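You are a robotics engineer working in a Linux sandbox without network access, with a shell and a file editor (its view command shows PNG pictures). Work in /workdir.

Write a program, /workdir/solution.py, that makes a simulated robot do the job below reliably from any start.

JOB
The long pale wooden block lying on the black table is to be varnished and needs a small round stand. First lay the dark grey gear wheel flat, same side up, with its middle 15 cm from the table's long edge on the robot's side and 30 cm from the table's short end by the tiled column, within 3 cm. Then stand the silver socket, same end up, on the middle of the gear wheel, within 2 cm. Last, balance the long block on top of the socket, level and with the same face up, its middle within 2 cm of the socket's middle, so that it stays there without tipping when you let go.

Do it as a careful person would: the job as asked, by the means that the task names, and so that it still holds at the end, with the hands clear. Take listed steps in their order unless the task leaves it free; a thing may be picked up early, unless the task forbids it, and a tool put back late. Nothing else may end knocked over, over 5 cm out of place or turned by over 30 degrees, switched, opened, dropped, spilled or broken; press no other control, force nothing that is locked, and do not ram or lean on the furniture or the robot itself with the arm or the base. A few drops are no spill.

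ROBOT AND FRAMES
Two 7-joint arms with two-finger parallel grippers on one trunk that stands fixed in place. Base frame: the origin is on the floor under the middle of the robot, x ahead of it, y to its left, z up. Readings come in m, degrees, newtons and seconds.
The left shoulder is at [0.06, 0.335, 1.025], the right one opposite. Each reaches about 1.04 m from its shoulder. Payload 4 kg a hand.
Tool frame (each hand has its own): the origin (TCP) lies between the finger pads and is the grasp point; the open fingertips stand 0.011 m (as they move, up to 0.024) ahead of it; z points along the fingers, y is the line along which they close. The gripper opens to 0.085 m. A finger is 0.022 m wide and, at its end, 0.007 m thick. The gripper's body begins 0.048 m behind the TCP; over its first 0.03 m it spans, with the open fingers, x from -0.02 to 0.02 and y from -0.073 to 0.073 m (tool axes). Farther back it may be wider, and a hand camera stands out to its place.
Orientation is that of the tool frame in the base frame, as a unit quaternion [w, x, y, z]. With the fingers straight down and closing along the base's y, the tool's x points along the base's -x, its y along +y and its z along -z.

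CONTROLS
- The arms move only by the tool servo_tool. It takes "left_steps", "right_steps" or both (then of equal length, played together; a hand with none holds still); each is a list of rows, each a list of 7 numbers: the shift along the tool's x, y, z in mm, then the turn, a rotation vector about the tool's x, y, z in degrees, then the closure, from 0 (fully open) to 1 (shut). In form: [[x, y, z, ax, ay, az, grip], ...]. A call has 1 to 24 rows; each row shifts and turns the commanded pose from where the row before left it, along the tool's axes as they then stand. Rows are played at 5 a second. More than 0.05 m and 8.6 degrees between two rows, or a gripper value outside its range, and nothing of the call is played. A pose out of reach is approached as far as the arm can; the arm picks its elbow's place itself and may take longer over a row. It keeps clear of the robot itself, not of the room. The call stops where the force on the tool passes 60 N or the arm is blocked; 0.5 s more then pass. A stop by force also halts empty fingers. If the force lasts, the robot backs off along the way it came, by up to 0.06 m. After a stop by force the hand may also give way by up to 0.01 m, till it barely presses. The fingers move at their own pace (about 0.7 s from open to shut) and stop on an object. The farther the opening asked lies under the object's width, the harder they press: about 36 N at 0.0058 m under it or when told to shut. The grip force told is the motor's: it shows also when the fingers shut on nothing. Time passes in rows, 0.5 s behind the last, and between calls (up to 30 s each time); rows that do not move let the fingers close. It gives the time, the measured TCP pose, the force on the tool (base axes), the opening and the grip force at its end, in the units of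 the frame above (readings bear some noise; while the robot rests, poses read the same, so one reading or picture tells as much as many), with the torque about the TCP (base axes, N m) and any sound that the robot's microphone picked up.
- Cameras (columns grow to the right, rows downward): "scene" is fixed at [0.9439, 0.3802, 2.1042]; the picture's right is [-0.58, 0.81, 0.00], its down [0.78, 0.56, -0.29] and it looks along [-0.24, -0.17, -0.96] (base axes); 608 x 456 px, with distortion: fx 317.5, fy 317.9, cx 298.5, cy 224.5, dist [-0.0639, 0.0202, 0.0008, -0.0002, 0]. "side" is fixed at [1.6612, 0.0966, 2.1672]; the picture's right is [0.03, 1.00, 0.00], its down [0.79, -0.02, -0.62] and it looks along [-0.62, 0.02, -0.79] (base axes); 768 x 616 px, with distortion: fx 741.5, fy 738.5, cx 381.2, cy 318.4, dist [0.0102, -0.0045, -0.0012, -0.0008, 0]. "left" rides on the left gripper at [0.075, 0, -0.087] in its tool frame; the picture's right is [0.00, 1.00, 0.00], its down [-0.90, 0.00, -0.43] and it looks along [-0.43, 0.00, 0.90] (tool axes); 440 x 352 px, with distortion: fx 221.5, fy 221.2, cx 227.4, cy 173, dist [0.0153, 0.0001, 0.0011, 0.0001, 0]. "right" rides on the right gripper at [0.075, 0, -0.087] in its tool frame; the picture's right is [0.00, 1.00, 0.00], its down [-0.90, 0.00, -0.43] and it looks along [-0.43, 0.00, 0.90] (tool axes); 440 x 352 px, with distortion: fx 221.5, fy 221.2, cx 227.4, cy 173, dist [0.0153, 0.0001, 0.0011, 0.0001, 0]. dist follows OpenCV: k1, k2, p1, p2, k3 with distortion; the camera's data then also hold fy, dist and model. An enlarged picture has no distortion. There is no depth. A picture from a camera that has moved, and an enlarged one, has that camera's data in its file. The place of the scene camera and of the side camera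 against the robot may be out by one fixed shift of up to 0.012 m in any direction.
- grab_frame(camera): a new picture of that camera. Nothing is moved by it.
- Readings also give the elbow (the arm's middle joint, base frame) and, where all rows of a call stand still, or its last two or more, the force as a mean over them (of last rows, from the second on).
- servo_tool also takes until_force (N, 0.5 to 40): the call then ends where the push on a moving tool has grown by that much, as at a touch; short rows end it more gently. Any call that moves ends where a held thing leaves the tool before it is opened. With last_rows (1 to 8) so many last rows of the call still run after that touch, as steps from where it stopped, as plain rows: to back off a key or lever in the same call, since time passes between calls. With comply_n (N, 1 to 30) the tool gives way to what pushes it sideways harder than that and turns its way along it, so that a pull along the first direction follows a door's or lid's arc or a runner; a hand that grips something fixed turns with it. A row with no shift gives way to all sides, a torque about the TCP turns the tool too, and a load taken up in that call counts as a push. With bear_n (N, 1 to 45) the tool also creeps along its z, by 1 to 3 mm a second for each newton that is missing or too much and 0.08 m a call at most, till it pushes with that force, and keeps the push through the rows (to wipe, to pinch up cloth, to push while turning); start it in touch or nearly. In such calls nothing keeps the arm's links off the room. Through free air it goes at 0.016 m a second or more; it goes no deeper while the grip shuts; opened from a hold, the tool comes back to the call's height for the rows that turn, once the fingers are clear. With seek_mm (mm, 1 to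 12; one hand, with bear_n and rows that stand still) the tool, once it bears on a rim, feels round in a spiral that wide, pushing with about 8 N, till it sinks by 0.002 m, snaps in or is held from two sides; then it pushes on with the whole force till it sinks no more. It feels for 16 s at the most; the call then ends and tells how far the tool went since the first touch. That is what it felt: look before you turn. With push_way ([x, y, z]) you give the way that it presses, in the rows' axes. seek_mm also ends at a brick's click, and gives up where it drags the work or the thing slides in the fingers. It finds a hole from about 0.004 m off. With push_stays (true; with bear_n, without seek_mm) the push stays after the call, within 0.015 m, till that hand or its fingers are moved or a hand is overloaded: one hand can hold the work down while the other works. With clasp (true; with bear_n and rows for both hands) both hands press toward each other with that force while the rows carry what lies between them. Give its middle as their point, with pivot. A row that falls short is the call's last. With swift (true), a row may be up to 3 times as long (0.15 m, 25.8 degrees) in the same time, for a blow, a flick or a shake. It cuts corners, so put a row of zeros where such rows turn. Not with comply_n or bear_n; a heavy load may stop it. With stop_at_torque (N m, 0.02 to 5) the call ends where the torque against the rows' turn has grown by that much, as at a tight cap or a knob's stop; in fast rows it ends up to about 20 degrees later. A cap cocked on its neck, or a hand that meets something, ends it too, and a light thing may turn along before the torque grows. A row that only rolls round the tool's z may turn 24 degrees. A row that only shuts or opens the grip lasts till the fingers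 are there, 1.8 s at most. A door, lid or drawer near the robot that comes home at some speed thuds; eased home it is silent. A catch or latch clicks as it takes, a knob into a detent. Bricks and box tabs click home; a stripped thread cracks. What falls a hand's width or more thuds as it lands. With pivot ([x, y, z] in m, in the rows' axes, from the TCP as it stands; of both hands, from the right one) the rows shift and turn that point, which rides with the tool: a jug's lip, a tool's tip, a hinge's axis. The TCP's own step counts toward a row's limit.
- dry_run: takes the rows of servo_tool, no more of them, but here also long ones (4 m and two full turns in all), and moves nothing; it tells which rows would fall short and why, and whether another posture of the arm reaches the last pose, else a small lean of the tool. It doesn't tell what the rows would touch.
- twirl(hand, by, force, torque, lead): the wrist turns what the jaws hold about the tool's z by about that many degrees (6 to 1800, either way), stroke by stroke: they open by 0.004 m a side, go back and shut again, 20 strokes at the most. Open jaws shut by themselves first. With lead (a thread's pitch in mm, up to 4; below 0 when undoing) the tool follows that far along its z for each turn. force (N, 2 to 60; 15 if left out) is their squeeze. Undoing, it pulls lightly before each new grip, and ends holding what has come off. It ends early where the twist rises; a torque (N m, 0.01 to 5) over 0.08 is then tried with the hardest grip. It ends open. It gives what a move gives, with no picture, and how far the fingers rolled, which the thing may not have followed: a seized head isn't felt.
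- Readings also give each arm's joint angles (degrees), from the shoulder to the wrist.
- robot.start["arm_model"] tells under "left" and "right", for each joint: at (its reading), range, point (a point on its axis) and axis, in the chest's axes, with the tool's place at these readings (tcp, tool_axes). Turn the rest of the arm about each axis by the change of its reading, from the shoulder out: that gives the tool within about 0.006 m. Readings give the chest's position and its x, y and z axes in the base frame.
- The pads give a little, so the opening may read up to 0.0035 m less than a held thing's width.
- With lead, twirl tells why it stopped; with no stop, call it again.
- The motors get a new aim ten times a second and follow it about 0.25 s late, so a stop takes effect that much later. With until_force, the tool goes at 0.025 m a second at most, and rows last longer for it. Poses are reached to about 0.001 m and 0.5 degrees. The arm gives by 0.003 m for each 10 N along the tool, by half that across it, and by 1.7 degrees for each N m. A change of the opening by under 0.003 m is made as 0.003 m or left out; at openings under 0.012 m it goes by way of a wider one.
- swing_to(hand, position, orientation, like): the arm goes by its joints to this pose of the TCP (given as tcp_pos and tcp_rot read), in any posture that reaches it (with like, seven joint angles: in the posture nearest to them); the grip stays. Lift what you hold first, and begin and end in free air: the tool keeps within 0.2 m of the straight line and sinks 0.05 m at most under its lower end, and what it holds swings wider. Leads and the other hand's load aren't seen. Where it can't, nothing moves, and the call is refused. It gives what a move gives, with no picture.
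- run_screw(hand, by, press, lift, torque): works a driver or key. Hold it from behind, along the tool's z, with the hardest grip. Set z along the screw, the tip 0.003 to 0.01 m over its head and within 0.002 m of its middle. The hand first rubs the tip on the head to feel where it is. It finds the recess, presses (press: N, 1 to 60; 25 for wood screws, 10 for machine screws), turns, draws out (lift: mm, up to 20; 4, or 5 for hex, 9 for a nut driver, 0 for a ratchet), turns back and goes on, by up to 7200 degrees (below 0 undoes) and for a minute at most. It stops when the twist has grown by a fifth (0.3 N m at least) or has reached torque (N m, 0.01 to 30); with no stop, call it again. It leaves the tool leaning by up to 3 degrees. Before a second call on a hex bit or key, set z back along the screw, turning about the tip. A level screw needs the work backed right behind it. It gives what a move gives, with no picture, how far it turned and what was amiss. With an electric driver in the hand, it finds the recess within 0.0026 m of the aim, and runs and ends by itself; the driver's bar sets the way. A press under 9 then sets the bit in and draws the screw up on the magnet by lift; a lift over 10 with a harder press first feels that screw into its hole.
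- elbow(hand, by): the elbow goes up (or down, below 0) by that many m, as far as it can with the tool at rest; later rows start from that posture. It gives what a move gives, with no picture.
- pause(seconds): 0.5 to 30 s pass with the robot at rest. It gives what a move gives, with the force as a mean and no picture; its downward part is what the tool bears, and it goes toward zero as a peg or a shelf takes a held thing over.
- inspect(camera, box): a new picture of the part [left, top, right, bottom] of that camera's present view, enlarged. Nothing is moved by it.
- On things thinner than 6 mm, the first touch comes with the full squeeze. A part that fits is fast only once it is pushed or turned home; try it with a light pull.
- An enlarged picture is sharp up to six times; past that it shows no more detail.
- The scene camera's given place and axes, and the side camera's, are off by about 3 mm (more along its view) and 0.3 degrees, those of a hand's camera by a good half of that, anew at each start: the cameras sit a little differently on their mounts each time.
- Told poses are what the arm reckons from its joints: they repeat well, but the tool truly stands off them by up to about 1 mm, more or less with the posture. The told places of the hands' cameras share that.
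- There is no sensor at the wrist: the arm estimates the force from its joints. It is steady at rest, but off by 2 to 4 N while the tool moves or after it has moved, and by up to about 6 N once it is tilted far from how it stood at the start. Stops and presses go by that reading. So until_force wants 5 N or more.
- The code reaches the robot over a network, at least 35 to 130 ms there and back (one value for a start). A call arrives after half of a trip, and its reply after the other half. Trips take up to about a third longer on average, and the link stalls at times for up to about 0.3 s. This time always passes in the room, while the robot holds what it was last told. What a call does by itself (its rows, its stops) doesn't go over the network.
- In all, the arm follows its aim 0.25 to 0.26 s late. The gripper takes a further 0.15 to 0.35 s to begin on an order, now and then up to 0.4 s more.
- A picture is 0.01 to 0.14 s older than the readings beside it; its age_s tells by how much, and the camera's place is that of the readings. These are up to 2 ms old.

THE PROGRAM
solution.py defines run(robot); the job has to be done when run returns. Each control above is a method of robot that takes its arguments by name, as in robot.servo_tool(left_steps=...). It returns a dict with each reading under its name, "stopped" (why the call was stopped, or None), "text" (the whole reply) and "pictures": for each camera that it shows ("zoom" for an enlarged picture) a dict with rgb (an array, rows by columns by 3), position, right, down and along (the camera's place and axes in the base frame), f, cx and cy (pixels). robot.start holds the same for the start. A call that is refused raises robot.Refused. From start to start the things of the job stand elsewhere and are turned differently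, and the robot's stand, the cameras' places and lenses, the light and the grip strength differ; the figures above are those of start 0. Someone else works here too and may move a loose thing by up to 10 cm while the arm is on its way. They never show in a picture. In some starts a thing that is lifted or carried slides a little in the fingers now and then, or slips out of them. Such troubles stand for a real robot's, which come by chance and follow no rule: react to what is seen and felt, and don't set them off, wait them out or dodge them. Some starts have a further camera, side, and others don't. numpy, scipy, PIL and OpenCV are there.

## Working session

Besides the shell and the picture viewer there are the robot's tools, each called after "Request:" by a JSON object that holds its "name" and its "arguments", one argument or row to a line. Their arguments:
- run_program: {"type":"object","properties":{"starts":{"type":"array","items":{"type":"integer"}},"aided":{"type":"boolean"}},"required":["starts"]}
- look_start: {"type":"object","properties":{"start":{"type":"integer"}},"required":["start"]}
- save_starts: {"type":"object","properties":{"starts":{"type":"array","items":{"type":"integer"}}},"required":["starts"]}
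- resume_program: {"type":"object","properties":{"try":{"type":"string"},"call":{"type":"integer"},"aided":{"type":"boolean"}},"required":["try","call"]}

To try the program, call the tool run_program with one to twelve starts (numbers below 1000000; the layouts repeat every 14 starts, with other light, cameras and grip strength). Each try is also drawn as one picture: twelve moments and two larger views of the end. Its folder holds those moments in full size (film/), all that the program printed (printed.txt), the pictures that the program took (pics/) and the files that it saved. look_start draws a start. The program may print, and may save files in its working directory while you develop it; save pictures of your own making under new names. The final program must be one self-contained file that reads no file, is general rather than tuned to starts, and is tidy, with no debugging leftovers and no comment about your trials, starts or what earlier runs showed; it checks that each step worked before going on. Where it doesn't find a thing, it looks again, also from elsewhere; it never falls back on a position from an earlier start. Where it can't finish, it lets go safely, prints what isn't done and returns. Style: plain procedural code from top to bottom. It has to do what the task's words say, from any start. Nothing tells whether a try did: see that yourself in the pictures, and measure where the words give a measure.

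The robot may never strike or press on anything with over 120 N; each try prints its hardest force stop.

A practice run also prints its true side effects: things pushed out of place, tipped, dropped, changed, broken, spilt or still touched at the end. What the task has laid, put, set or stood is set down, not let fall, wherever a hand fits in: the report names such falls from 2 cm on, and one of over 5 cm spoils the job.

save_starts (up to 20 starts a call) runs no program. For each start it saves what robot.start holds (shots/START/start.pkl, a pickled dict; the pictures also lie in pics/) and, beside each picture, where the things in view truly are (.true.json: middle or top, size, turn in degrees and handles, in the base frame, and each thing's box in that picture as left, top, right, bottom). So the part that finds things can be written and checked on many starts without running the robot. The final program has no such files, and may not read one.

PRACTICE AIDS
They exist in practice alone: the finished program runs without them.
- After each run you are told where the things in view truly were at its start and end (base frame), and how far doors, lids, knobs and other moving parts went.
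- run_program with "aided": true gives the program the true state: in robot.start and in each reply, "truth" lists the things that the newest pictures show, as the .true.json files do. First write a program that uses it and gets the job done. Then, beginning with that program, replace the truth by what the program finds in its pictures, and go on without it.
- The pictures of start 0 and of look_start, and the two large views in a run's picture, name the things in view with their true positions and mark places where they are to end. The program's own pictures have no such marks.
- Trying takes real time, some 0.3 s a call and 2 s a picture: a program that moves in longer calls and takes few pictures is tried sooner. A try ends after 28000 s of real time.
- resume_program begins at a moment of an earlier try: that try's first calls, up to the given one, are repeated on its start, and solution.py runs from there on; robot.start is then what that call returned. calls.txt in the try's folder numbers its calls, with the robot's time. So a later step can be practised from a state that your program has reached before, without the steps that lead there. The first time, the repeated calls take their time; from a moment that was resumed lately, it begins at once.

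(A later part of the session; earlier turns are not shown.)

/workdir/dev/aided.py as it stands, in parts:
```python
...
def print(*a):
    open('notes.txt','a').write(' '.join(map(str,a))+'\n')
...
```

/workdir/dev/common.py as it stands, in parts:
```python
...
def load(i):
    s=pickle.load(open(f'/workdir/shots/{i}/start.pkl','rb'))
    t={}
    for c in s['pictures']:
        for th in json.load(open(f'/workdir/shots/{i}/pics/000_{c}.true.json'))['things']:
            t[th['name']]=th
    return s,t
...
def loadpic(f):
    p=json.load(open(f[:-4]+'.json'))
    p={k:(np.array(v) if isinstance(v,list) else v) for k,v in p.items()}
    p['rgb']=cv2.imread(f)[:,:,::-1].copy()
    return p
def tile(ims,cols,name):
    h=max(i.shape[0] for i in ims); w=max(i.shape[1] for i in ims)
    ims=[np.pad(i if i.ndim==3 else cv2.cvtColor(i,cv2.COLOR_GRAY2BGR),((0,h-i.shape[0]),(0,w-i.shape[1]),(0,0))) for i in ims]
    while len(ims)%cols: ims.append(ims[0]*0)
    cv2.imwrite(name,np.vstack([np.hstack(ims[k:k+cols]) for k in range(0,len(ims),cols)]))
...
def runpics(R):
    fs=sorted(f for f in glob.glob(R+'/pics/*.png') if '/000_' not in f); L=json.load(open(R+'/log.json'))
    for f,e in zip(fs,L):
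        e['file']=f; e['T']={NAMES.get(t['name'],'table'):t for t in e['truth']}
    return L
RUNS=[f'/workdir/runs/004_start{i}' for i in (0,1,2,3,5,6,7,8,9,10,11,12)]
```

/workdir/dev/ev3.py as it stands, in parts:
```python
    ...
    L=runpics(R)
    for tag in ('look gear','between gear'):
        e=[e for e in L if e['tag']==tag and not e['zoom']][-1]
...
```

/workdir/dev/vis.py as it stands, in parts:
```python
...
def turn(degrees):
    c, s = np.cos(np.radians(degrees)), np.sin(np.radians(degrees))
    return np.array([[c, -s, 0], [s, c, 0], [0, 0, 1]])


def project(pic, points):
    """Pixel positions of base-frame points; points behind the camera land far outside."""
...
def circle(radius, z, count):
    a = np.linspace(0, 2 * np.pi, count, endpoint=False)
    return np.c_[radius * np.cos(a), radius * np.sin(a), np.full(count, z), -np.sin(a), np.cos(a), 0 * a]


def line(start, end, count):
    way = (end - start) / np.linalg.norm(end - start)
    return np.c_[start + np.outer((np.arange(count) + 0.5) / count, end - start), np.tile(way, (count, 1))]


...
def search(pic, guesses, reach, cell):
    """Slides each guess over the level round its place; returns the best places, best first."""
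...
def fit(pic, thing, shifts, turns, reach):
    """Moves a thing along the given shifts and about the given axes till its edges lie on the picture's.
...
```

View /workdir/dev/out/a.png

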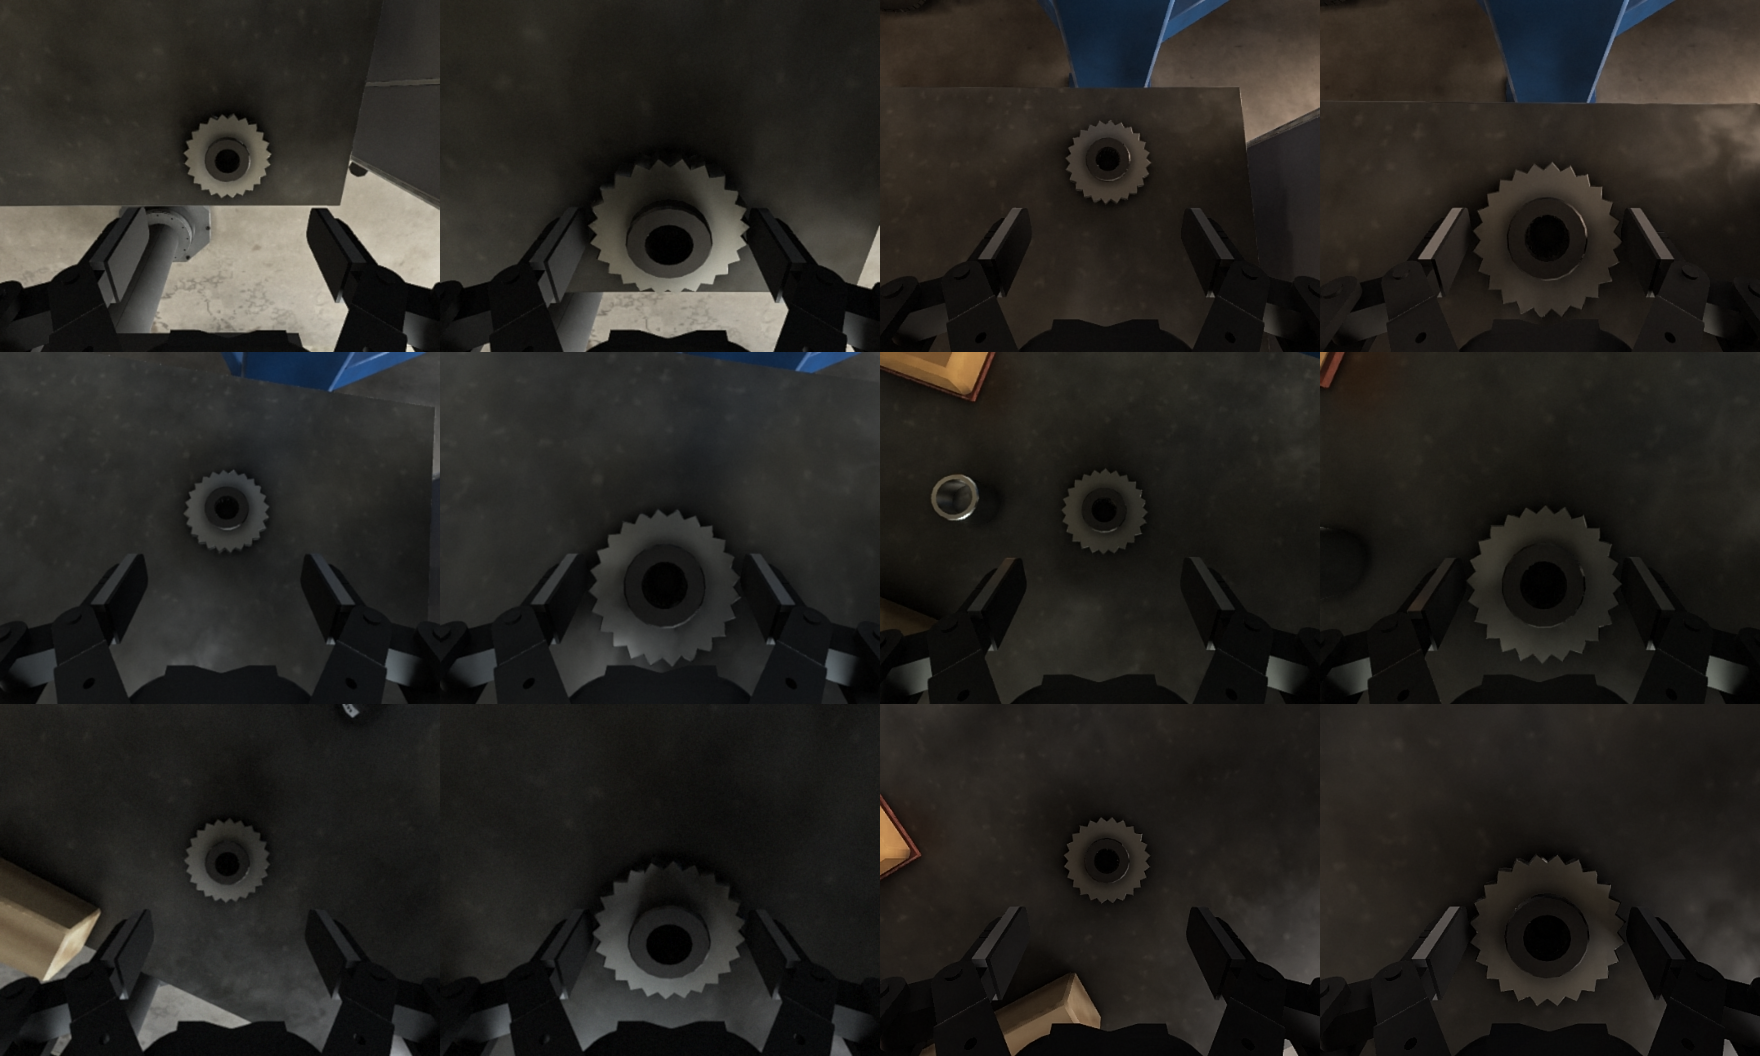

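```bash
cd /workdir && cat > dev/ev4.py <<'EOF'
import sys,time; sys.path.insert(0,'/workdir/dev')
from common import load,tile,loadpic,runpics,RUNS
from vis import *
np.set_printoptions(suppress=True,precision=2,linewidth=200)
ims=[]
for i in range(12):
    s,t=load(i)
    for h in ('left','right'):
        p=s['pictures'][h]; q=s[h+'_tcp_rot']; R=Rotation.from_quat([*q[1:],q[0]]).as_matrix(); P=np.array(s[h+'_tcp_pos'])
        print(i,h,(np.array(p['position'])-P)@R*1000,np.array(p['right'])@R*57.3,np.array(p['along'])@R*100,p['f'],p['cx'],p['cy'],p['rgb'].shape,s[h+'_grip_width'])
        p={k:(np.array(v) if isinstance(v,list) else v) for k,v in p.items()}
        if i<4:
            im=cv2.resize((255*(p['rgb'][:,:,::-1]/255)**0.6).astype(np.uint8),None,fx=3,fy=3,interpolation=cv2.INTER_CUBIC)
            for sg in (1,-1):
                pts=np.array([[x,sg*0.0426,z] for x,z in ((0.011,-0.026),(0.011,0.011),(-0.011,0.011),(-0.011,-0.026))])
                uv=(project(p,P+pts@R.T)+0.5)*3-0.5
                cv2.polylines(im,[np.round(uv*16).astype(np.int32)],True,(0,255,255),1,cv2.LINE_AA,4)
            ims.append(im[560:980,200:1120])
tile(ims,2,'dev/out/a.png')
EOF
python3 dev/ev4.py
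```

```text
0 left [ 75.98   0.58 -87.55] [-0.03 57.3  -0.01] [-43.13  -0.01  90.22] 221.5 227.4 173.0 (352, 440, 3) 0.0853
0 right [ 75.78   0.25 -87.25] [ 0.05 57.3  -0.02] [-43.24   0.07  90.17] 221.5 227.4 173.0 (352, 440, 3) 0.0853
1 left [ 74.3  -0.3 -87.7] [-0.03 57.3  -0.05] [-43.01   0.06  90.28] 221.5 227.4 173.0 (352, 440, 3) 0.0851
1 right [ 74.6   0.2 -86.9] [-0.06 57.3  -0.07] [-43.1    0.06  90.23] 221.5 227.4 173.0 (352, 440, 3) 0.0851
2 left [ 74.4    0.68 -87.5 ] [ 0.05 57.3   0.09] [-43.04  -0.09  90.27] 221.5 227.4 173.0 (352, 440, 3) 0.0853
2 right [ 74.97   0.6  -87.05] [ 0.02 57.3   0.07] [-43.13  -0.09  90.22] 221.5 227.4 173.0 (352, 440, 3) 0.0853
3 left [ 74.08  -0.62 -87.65] [-0.05 57.3   0.07] [-43.17  -0.15  90.2 ] 221.5 227.4 173.0 (352, 440, 3) 0.0851
3 right [ 74.3    0.45 -87.4 ] [-0.09 57.3   0.  ] [-43.08  -0.07  90.24] 221.5 227.4 173.0 (352, 440, 3) 0.0851
4 left [ 75.75  -0.8  -87.3 ] [-0.01 57.3   0.01] [-43.02  -0.02  90.28] 221.5 227.4 173.0 (352, 440, 3) 0.0853
4 right [ 75.03  -0.5  -87.35] [ 0.05 57.3   0.03] [-42.87  -0.02  90.34] 221.5 227.4 173.0 (352, 440, 3) 0.0853
5 left [ 75.9   0.3 -87.3] [-0.06 57.3   0.04] [-42.93  -0.11  90.32] 221.5 227.4 173.0 (352, 440, 3) 0.0851
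5 right [ 75.4  -0.2 -86.9] [-0.06 57.3   0.08] [-42.99  -0.17  90.29] 221.5 227.4 173.0 (352, 440, 3) 0.0851
6 left [ 76.32   0.13 -87.65] [-0.02 57.3  -0.05] [-43.12   0.07  90.23] 221.5 227.4 173.0 (352, 440, 3) 0.0852
6 right [ 75.23  -0.35 -87.35] [-0.  57.3 -0. ] [-42.98   0.    90.3 ] 221.5 227.4 173.0 (352, 440, 3) 0.0852
7 left [ 74.4   1.6 -87.5] [ 0.13 57.3  -0.1 ] [-42.94   0.27  90.32] 221.5 227.4 173.0 (352, 440, 3) 0.0851
7 right [ 75.     0.48 -87.1 ] [ 0.17 57.3  -0.17] [-42.8    0.39  90.38] 221.5 227.4 173.0 (352, 440, 3) 0.0851
8 left [ 75.6   1.1 -87.5] [-0.03 57.3  -0.02] [-43.12   0.01  90.22] 221.5 227.4 173.0 (352, 440, 3) 0.0852
8 right [ 75.6    0.32 -87.2 ] [ 0.03 57.3   0.02] [-43.19  -0.01  90.19] 221.5 227.4 173.0 (352, 440, 3) 0.0852
9 left [ 74.22  -0.38 -87.65] [ 0.07 57.3  -0.12] [-43.     0.24  90.29] 221.5 227.4 173.0 (352, 440, 3) 0.0853
9 right [ 74.6  -0.1 -87.2] [ 0.06 57.3  -0.1 ] [-43.08   0.2   90.24] 221.5 227.4 173.0 (352, 440, 3) 0.0853
10 left [ 75.98  -0.22 -87.55] [ 0.09 57.3   0.12] [-42.99  -0.12  90.28] 221.5 227.4 173.0 (352, 440, 3) 0.0851
10 right [ 75.33  -0.2  -87.55] [ 0.15 57.3   0.12] [-42.95  -0.07  90.31] 221.5 227.4 173.0 (352, 440, 3) 0.0851
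11 left [ 74.07  -0.8  -87.35] [ 0.01 57.3   0.01] [-42.96   0.    90.3 ] 221.5 227.4 173.0 (352, 440, 3) 0.0851
11 right [ 74.73   0.3  -87.15] [-0.03 57.3  -0.01] [-42.93  -0.01  90.32] 221.5 227.4 173.0 (352, 440, 3) 0.0851
```

View /workdir/dev/out/a.png

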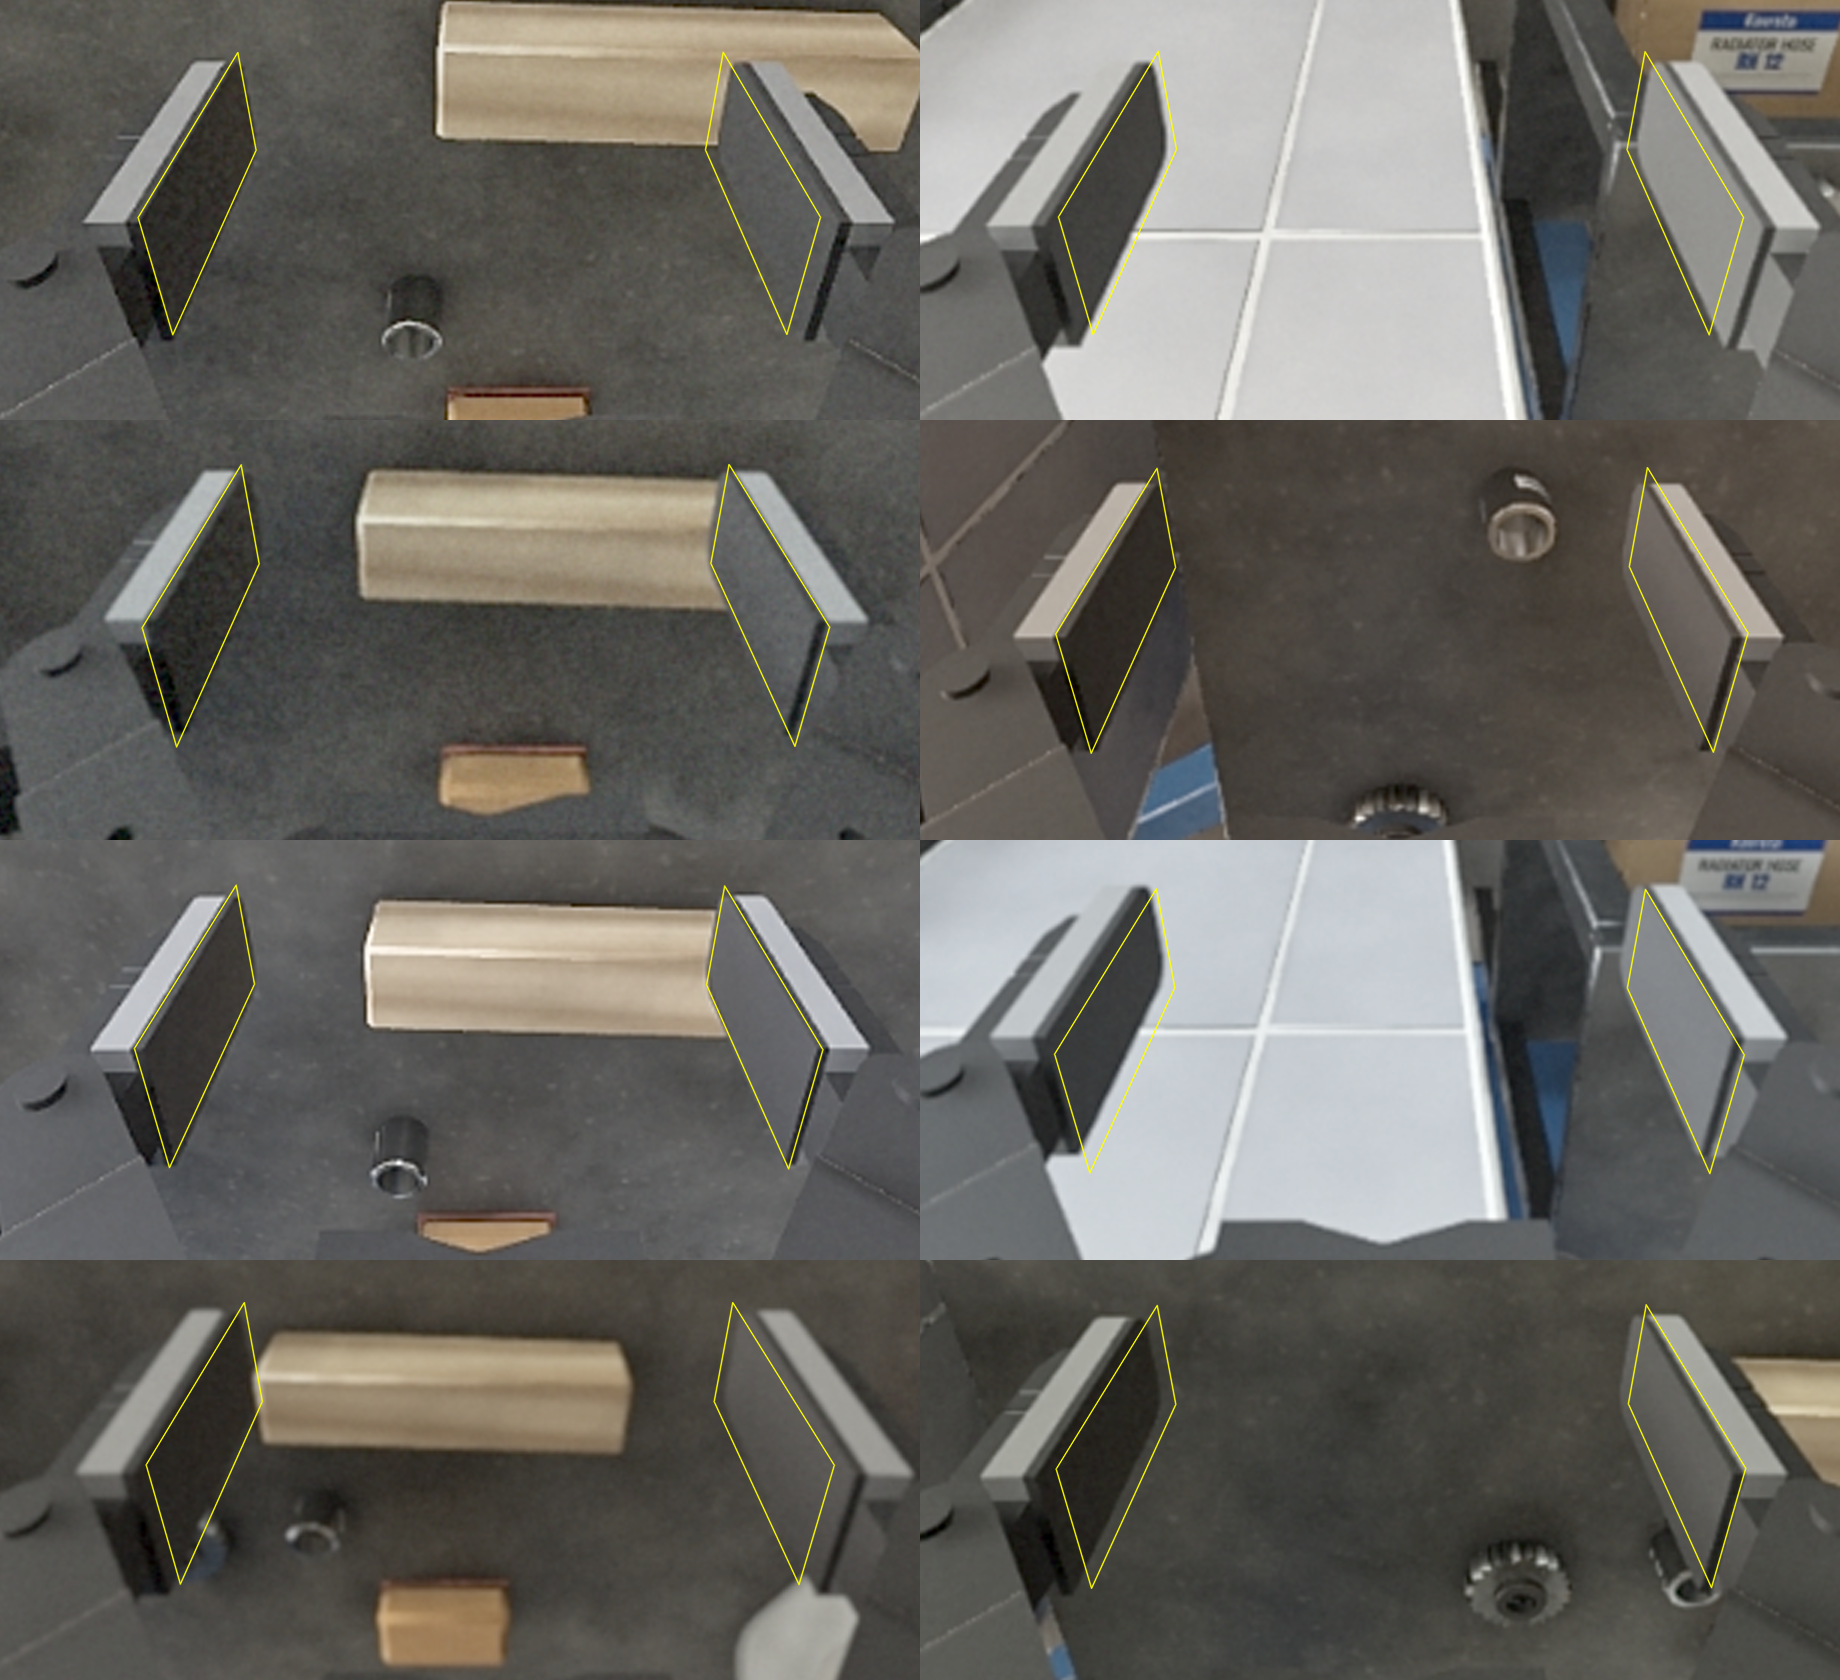

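```bash
cd /workdir && cat > dev/ev5.py <<'EOF'
import sys,time,pickle; sys.path.insert(0,'/workdir/dev')
from common import load,tile,loadpic,runpics,RUNS
import vis
from vis import *
np.set_printoptions(suppress=True,precision=1,linewidth=200)
X,Y,Z=np.eye(3)
def finger_edges(eye,a=0.0441,b=0.0504,z0=-0.0265,z1=0.011):
    E=[]
    for s in (1,-1):
        c=[np.array([0.011,s*y,z]) for y,z in ((a,z0),(a,z1),(b,z1),(b,z0))]
        E+=[line(p,q,n) for p,q,n in zip(c,c[1:]+c[:1],(20,5,20,8))]
    return np.vstack(E)
old=vis.edges_of
def edges_of2(thing,eye):
    if thing['name']!='fingers': return old(thing,eye)
    e=finger_edges(eye); return thing['pos']+e[:,:3]@thing['rot'].T,e[:,3:]@thing['rot'].T
vis.edges_of=edges_of2
def tcp(r,h):
    q=r[h+'_tcp_rot']; return np.array(r[h+'_tcp_pos']),Rotation.from_quat([*q[1:],q[0]]).as_matrix()
ims=[]
for R in RUNS:
    L=runpics(R); print(R)
    for e in L:
        if e['cam']=='scene' or e['zoom'] or e['tag'] not in ('corner','look gear','between gear','placed gear'): continue
        p=loadpic(e['file']); P,M=tcp(e['r'],e['cam'])
        f=fit(p,dict(name='fingers',pos=P,rot=M),list(M.T),[],0.003)
        sh=(f['pos']-P)@M; told=(p['position']-P)@M
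        s=f"{e['tag']:13s} {e['cam'][0]} told {(told-[0.075,0,-0.087])*1000} shift {sh*1000} cam {(told-sh-[0.075,0,-0.087])*1000} sc {f['score']:.2f}"
        if 'gear' in e['tag']:
            tr=np.array(e['T']['gear']['centre']); tr[2]=0.811
            g=search(p,[dict(name='gear',pos=tr,rot=turn(a)) for a in (0,3.75,7.5,11.25)],0.02,0.001)[0]
            q=fit(p,g,[X,Y],[Z],0.002); s+=f" gear {(q['pos']-tr)@M*1000}"
            p2=dict(p,position=p['position']-M@sh); q=fit(p2,q,[X,Y],[Z],0.002); s+=f" corr {(q['pos']-tr)@M*1000} {q['score']:.2f}"
        print(s)
        if e['tag']=='look gear':
            im=cv2.resize((255*(p['rgb'][:,:,::-1]/255)**0.6).astype(np.uint8),None,fx=3,fy=3,interpolation=cv2.INTER_CUBIC)
            for u in (project(p,edges_of2(f,0)[0])+0.5)*3-0.5: cv2.circle(im,tuple(np.round(u).astype(int)),1,(0,255,255),-1)
            ims.append(im[580:860,220:1120])
tile(ims[:12],2,'dev/out/a.png')
EOF
python3 dev/ev5.py
```

```text
/workdir/runs/004_start0
corner        r told [-0.5  0.1  0.2] shift [ 0.1  0.3 -1.5] cam [-0.6 -0.1  1.7] sc 0.80
look gear     r told [-0.9 -0.2  0. ] shift [-0.3  0.1 -1.9] cam [-0.5 -0.3  2. ] sc 0.86 gear [-1.4  0.2 -0.1] corr [-0.2 -0.1 -0. ] 0.70
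between gear  r told [-0.9 -0.1 -0.4] shift [-0.3  0.2 -2.2] cam [-0.6 -0.3  1.8] sc 0.82 gear [-4.5 -0.1 -0.4] corr [-1.9  0.2 -0.2] 0.52
look gear     r told [-0.7  0.1  0.2] shift [-0.1  0.4 -1.8] cam [-0.6 -0.3  2. ] sc 0.85 gear [-1.2  0.3 -0.1] corr [-0.4 -0.4 -0. ] 0.64
between gear  r told [-0.7  0.2 -0.4] shift [-0.2  0.5 -2.1] cam [-0.5 -0.3  1.7] sc 0.82 gear [-4.1  0.5 -0.4] corr [-2.4  0.1 -0.2] 0.52
placed gear   r told [-0.6 -0.1  0. ] shift [ 0.3 -0.4 -2.3] cam [-0.8  0.3  2.3] sc 0.79 gear [-0.6  0.2 -0.1] corr [-0.   0.4 -0. ] 0.69
/workdir/runs/004_start1
corner        r told [ 0.3  0.2 -0.4] shift [-3.3 -0.4  3.4] cam [ 3.6  0.6 -3.8] sc 0.80
look gear     r told [0.2 0.1 0.3] shift [-3.3 -0.8  3.3] cam [ 3.5  0.9 -3. ] sc 0.96 gear [ 0.  -1.3  0. ] corr [ 1.6 -0.8  1.1] 0.64
between gear  r told [ 0.6 -0.3 -0.1] shift [-2.7 -1.3  3. ] cam [ 3.3  1.  -3. ] sc 0.98 gear [-0.2 -1.2 -0.1] corr [-0.3  0.2 -0.2] 0.62
placed gear   r told [ 0.5  0.4 -0.1] shift [-2.9 -0.5  2.8] cam [ 3.3  0.9 -2.9] sc 0.89 gear [-0.  -0.1 -0. ] corr [1.6 0.4 1.1] 0.67
/workdir/runs/004_start2
corner        r told [-0.1 -0.1  0.1] shift [ 1.2 -1.7 -0.8] cam [-1.3  1.6  0.9] sc 0.86
look gear     r told [-0.  -0.7 -0.1] shift [-2.8  0.3  5.9] cam [ 2.8 -1.  -6. ] sc 0.78 gear [ 3.2 -2.8  2.2] corr [ 3.7 -3.2  2.6] 0.48
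between gear  r told [ 0.3 -0.8 -0.2] shift [-2.6  0.5  5.9] cam [ 2.9 -1.3 -6. ] sc 0.83 gear [ 1.8 -2.5  1.2] corr [ 1.  -3.7  0.7] 0.34
placed gear   r told [-0.6 -0.8  0.1] shift [ 1.  -2.6 -1.8] cam [-1.6  1.8  1.9] sc 0.83 gear [ 3.5 -2.4  2.4] corr [3.  0.2 2.1] 0.73
/workdir/runs/004_start3
corner        r told [ 0.4  0.4 -0.1] shift [ 0.2 -1.7  0.8] cam [ 0.3  2.  -0.9] sc 0.80
look gear     r told [ 0.5 -0.1  0.4] shift [ 0.4 -2.3  0.9] cam [ 0.1  2.3 -0.6] sc 0.90 gear [ 2.2 -3.7  1.3] corr [ 1.6 -1.4  0.9] 0.65
between gear  r told [0.7 0.4 0.1] shift [ 0.7 -2.   0.8] cam [ 0.1  2.4 -0.7] sc 0.92 gear [-0.2 -3.2 -0.1] corr [-0.6 -1.1 -0.4] 0.49
placed gear   r told [ 0.4  0.3 -0. ] shift [ 0.7 -2.   0.1] cam [-0.3  2.3 -0.1] sc 0.81 gear [ 2.5 -3.1  1.5] corr [ 1.9 -1.1  1.1] 0.70
/workdir/runs/004_start5
corner        r told [-0.5  0.  -0.5] shift [-2.   1.3  2.3] cam [ 1.5 -1.3 -2.7] sc 0.80
look gear     r told [-0.4  0.6 -0.3] shift [-1.5  1.2  1.7] cam [ 1.1 -0.7 -2. ] sc 0.78 gear [-0.5  0.7 -0.1] corr [ 0.2 -0.6  0. ] 0.78
between gear  r told [ 0.  -0.2 -0.3] shift [-1.2  0.6  1.9] cam [ 1.2 -0.9 -2.2] sc 0.85 gear [-1.8  0.3 -0.3] corr [-2.1 -0.2 -0.4] 0.59
placed gear   r told [-0.3 -0.2 -0.1] shift [-1.4  0.6  1.5] cam [ 1.2 -0.9 -1.6] sc 0.81 gear [-0.8  0.3 -0.2] corr [-0.2 -0.4 -0. ] 0.73
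/workdir/runs/004_start6
corner        r told [-0.3  0.2  0.2] shift [-1.  -0.  -0.7] cam [0.8 0.2 0.9] sc 0.79
look gear     l told [-0.7  0.4 -0.6] shift [ 1.5  0.4 -0.5] cam [-2.2 -0.  -0.1] sc 0.83 gear [2.2 0.  0.8] corr [ 1.3 -0.5  0.5] 0.64
between gear  l told [-0.5  0.4 -0.7] shift [ 1.8  0.6 -1. ] cam [-2.3 -0.1  0.3] sc 0.84 gear [-0.9  0.3 -0.3] corr [-0.7 -0.2 -0.3] 0.54
placed gear   l told [-0.7  0.2 -0.8] shift [ 1.4  1.1 -0.4] cam [-2.1 -0.9 -0.4] sc 0.77 gear [2.5 0.9 0.9] corr [ 1.6 -0.4  0.6] 0.61
/workdir/runs/004_start7
corner        r told [-0.2 -0.6 -0.2] shift [-0.6 -0.6  0.4] cam [ 0.5  0.1 -0.6] sc 0.83
look gear     r told [-0.3 -0.5  0.2] shift [-0.4 -0.6  0.1] cam [0.1 0.1 0.1] sc 0.80 gear [-0.4 -1.  -0.1] corr [-0.2 -0.4 -0.1] 0.69
between gear  r told [-0.2 -0.3 -0.3] shift [-0.5 -0.5  0. ] cam [ 0.3  0.2 -0.3] sc 0.83 gear [-2.1  0.  -0.6] corr [-1.5  0.4 -0.4] 0.54
placed gear   r told [-0.3 -0.8  0.2] shift [-0.4 -1.1  0.3] cam [ 0.1  0.3 -0.2] sc 0.83 gear [-0.  -1.4 -0. ] corr [ 0.2 -0.3  0.1] 0.79
/workdir/runs/004_start8
corner        r told [-0.4 -0.1 -0.1] shift [-2.5 -0.6  1.4] cam [ 2.1  0.6 -1.5] sc 0.77
look gear     r told [-0.4 -0.2 -0.3] shift [-1.8 -1.3  0.6] cam [ 1.4  1.1 -0.8] sc 0.80 gear [-1.4 -1.7 -0.2] corr [ 0.1 -0.4  0. ] 0.75
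between gear  r told [-0.6 -0.  -0.2] shift [-2.1 -0.7  1.2] cam [ 1.5  0.7 -1.4] sc 0.81 gear [-3.7 -1.2 -0.6] corr [-2.7 -0.6 -0.5] 0.62
look gear     r told [-0.9 -0.1  0.1] shift [-2.3 -1.2  1.4] cam [ 1.4  1.1 -1.3] sc 0.80 gear [-1.3 -2.2 -0.2] corr [ 0.  -1.1 -0. ] 0.74
between gear  r told [-0.5 -0.4 -0.4] shift [-2.2 -1.3  1.1] cam [ 1.7  0.8 -1.5] sc 0.86 gear [-3.3 -2.2 -0.6] corr [-2.8 -0.7 -0.5] 0.61
look gear     r told [-0.3 -0.4 -0.2] shift [-1.5 -1.5  0.5] cam [ 1.2  1.1 -0.7] sc 0.87 gear [-1.4 -1.8 -0. ] corr [-0.1 -0.5 -0. ] 0.80
between gear  r told [-0.3 -0.1 -0.1] shift [-1.9 -1.   1. ] cam [ 1.6  1.  -1.1] sc 0.86 gear [-4.2 -1.2 -0. ] corr [-3.7 -0.4 -0. ] 0.63
placed gear   r told [-0.3 -0.2  0.1] shift [-2.2 -1.1  1.2] cam [ 1.9  0.9 -1.1] sc 0.84 gear [-1.8 -2.1  0. ] corr [-0.2 -1.   0. ] 0.73
/workdir/runs/004_start9
corner        r told [ 0.3 -0.1 -0.3] shift [-2.  -1.1  0.8] cam [ 2.4  1.  -1.1] sc 0.89
look gear     r told [ 0.7  0.3 -0. ] shift [-1.4 -1.1  4.1] cam [ 2.1  1.5 -4.1] sc 0.91 gear [ 0.9 -2.6  0.6] corr [ 0.9 -1.6  0.7] 0.72
between gear  r told [0.1 0.1 0.2] shift [1.5 1.1 1. ] cam [-1.4 -1.1 -0.8] sc 0.83 gear [ 1.2 -2.9  0.8] corr [-0.3 -4.  -0.3] 0.78
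look gear     r told [ 0.6 -0.3  0.2] shift [-1.6 -1.8  4.2] cam [ 2.2  1.5 -4. ] sc 0.87 gear [ 0.8 -3.   0.6] corr [ 1.1 -1.4  0.8] 0.78
between gear  r told [ 0.3  0.2 -0.1] shift [-1.7 -1.4  4. ] cam [ 2.   1.6 -4.1] sc 0.88 gear [ 1.1 -2.7  0.7] corr [ 0.5 -2.   0.4] 0.53
look gear     r told [-0.3 -0.2 -0.2] shift [-2.6 -2.   4.2] cam [ 2.3  1.8 -4.4] sc 0.93 gear [ 0.8 -2.6  0.5] corr [ 1.9 -0.7  1.1] 0.69
between gear  r told [0.6 0.1 0.4] shift [-1.7 -1.5  4.7] cam [ 2.4  1.6 -4.2] sc 0.93 gear [ 1.5 -2.6  0.9] corr [-0.1 -1.3 -0.1] 0.51
/workdir/runs/004_start10
corner        r told [-0.2  0.6 -0.5] shift [-1.3  0.7  0.6] cam [ 1.1 -0.1 -1.1] sc 0.84
look gear     r told [-0.2  0.5 -0. ] shift [-1.2 -0.1  0.6] cam [ 1.   0.6 -0.7] sc 0.93 gear [ 1.1 -0.6  0.8] corr [ 1.8 -0.5  1.3] 0.64
between gear  r told [-0.   0.3 -0.5] shift [-0.9 -0.   0.1] cam [ 0.8  0.3 -0.6] sc 0.95 gear [-0.5  0.1 -0.3] corr [-0.   0.1 -0. ] 0.50
placed gear   r told [-0.1  0.3  0.1] shift [-0.9  0.   0.6] cam [ 0.8  0.3 -0.5] sc 0.81 gear [ 1.5 -0.4  1. ] corr [ 2.1 -0.5  1.4] 0.66
/workdir/runs/004_start11
corner        r told [ 0.8  0.2 -0. ] shift [-2.2  0.7  0.9] cam [ 3.  -0.5 -1. ] sc 0.86
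look gear     r told [ 0.4 -0.   0. ] shift [-2.8  0.7  1.3] cam [ 3.2 -0.7 -1.3] sc 0.83 gear [-2.8 -0.7 -0. ] corr [-0.6 -1.4 -0. ] 0.74
between gear  r told [ 0.9 -0.  -0.1] shift [-2.5  0.6  1.1] cam [ 3.3 -0.7 -1.2] sc 0.80 gear [-5.1 -0.2 -0. ] corr [-3.4 -0.7 -0. ] 0.51
look gear     r told [ 0.5 -0.  -0.4] shift [-2.8  0.5  1.5] cam [ 3.3 -0.6 -1.9] sc 0.84 gear [-2.9 -1.2  0. ] corr [-0.8 -1.6  0. ] 0.65
between gear  r told [ 0.4 -0.  -0.1] shift [-2.9  0.6  1.7] cam [ 3.3 -0.6 -1.8] sc 0.77 gear [-5.8 -0.5  0. ] corr [-5.2 -1.5  0. ] 0.44
look gear     r told [-0.   0.4 -0.1] shift [-3.   0.9  1.2] cam [ 3.  -0.5 -1.3] sc 0.84 gear [-2.7 -1.2  0. ] corr [-0.2 -2.1 -0. ] 0.70
between gear  r told [ 0.8  0.  -0.2] shift [-2.6  0.5  1.2] cam [ 3.3 -0.5 -1.3] sc 0.80 gear [-5.4 -0.7 -0. ] corr [-3.5 -1.2 -0. ] 0.52
placed gear   r told [ 0.5  0.1 -0.2] shift [-2.1  0.3  0.6] cam [ 2.6 -0.1 -0.8] sc 0.79 gear [-3.  -1.2  0. ] corr [-1.1 -1.4  0. ] 0.75
/workdir/runs/004_start12
corner        l told [ 0.7  0.9 -0.6] shift [ 0.2 -0.2 -1.6] cam [0.6 1.1 1.1] sc 0.81
look gear     l told [0.8 0.1 0.6] shift [ 0.5 -1.3 -1.1] cam [0.3 1.4 1.6] sc 0.88 gear [ 0.5 -1.4  0.6] corr [ 0.4 -0.   0.5] 0.76
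between gear  l told [0.9 0.2 0.2] shift [ 0.7 -1.2 -1.5] cam [0.2 1.4 1.8] sc 0.90 gear [ 0.5 -2.2  0.6] corr [ 1.  -0.2  1.2] 0.54
placed gear   l told [0.8 0.6 0.6] shift [ 0.5 -1.1 -0.9] cam [0.3 1.7 1.5] sc 0.86 gear [ 1.5 -1.3  1.8] corr [ 1.4 -0.4  1.7] 0.70
```

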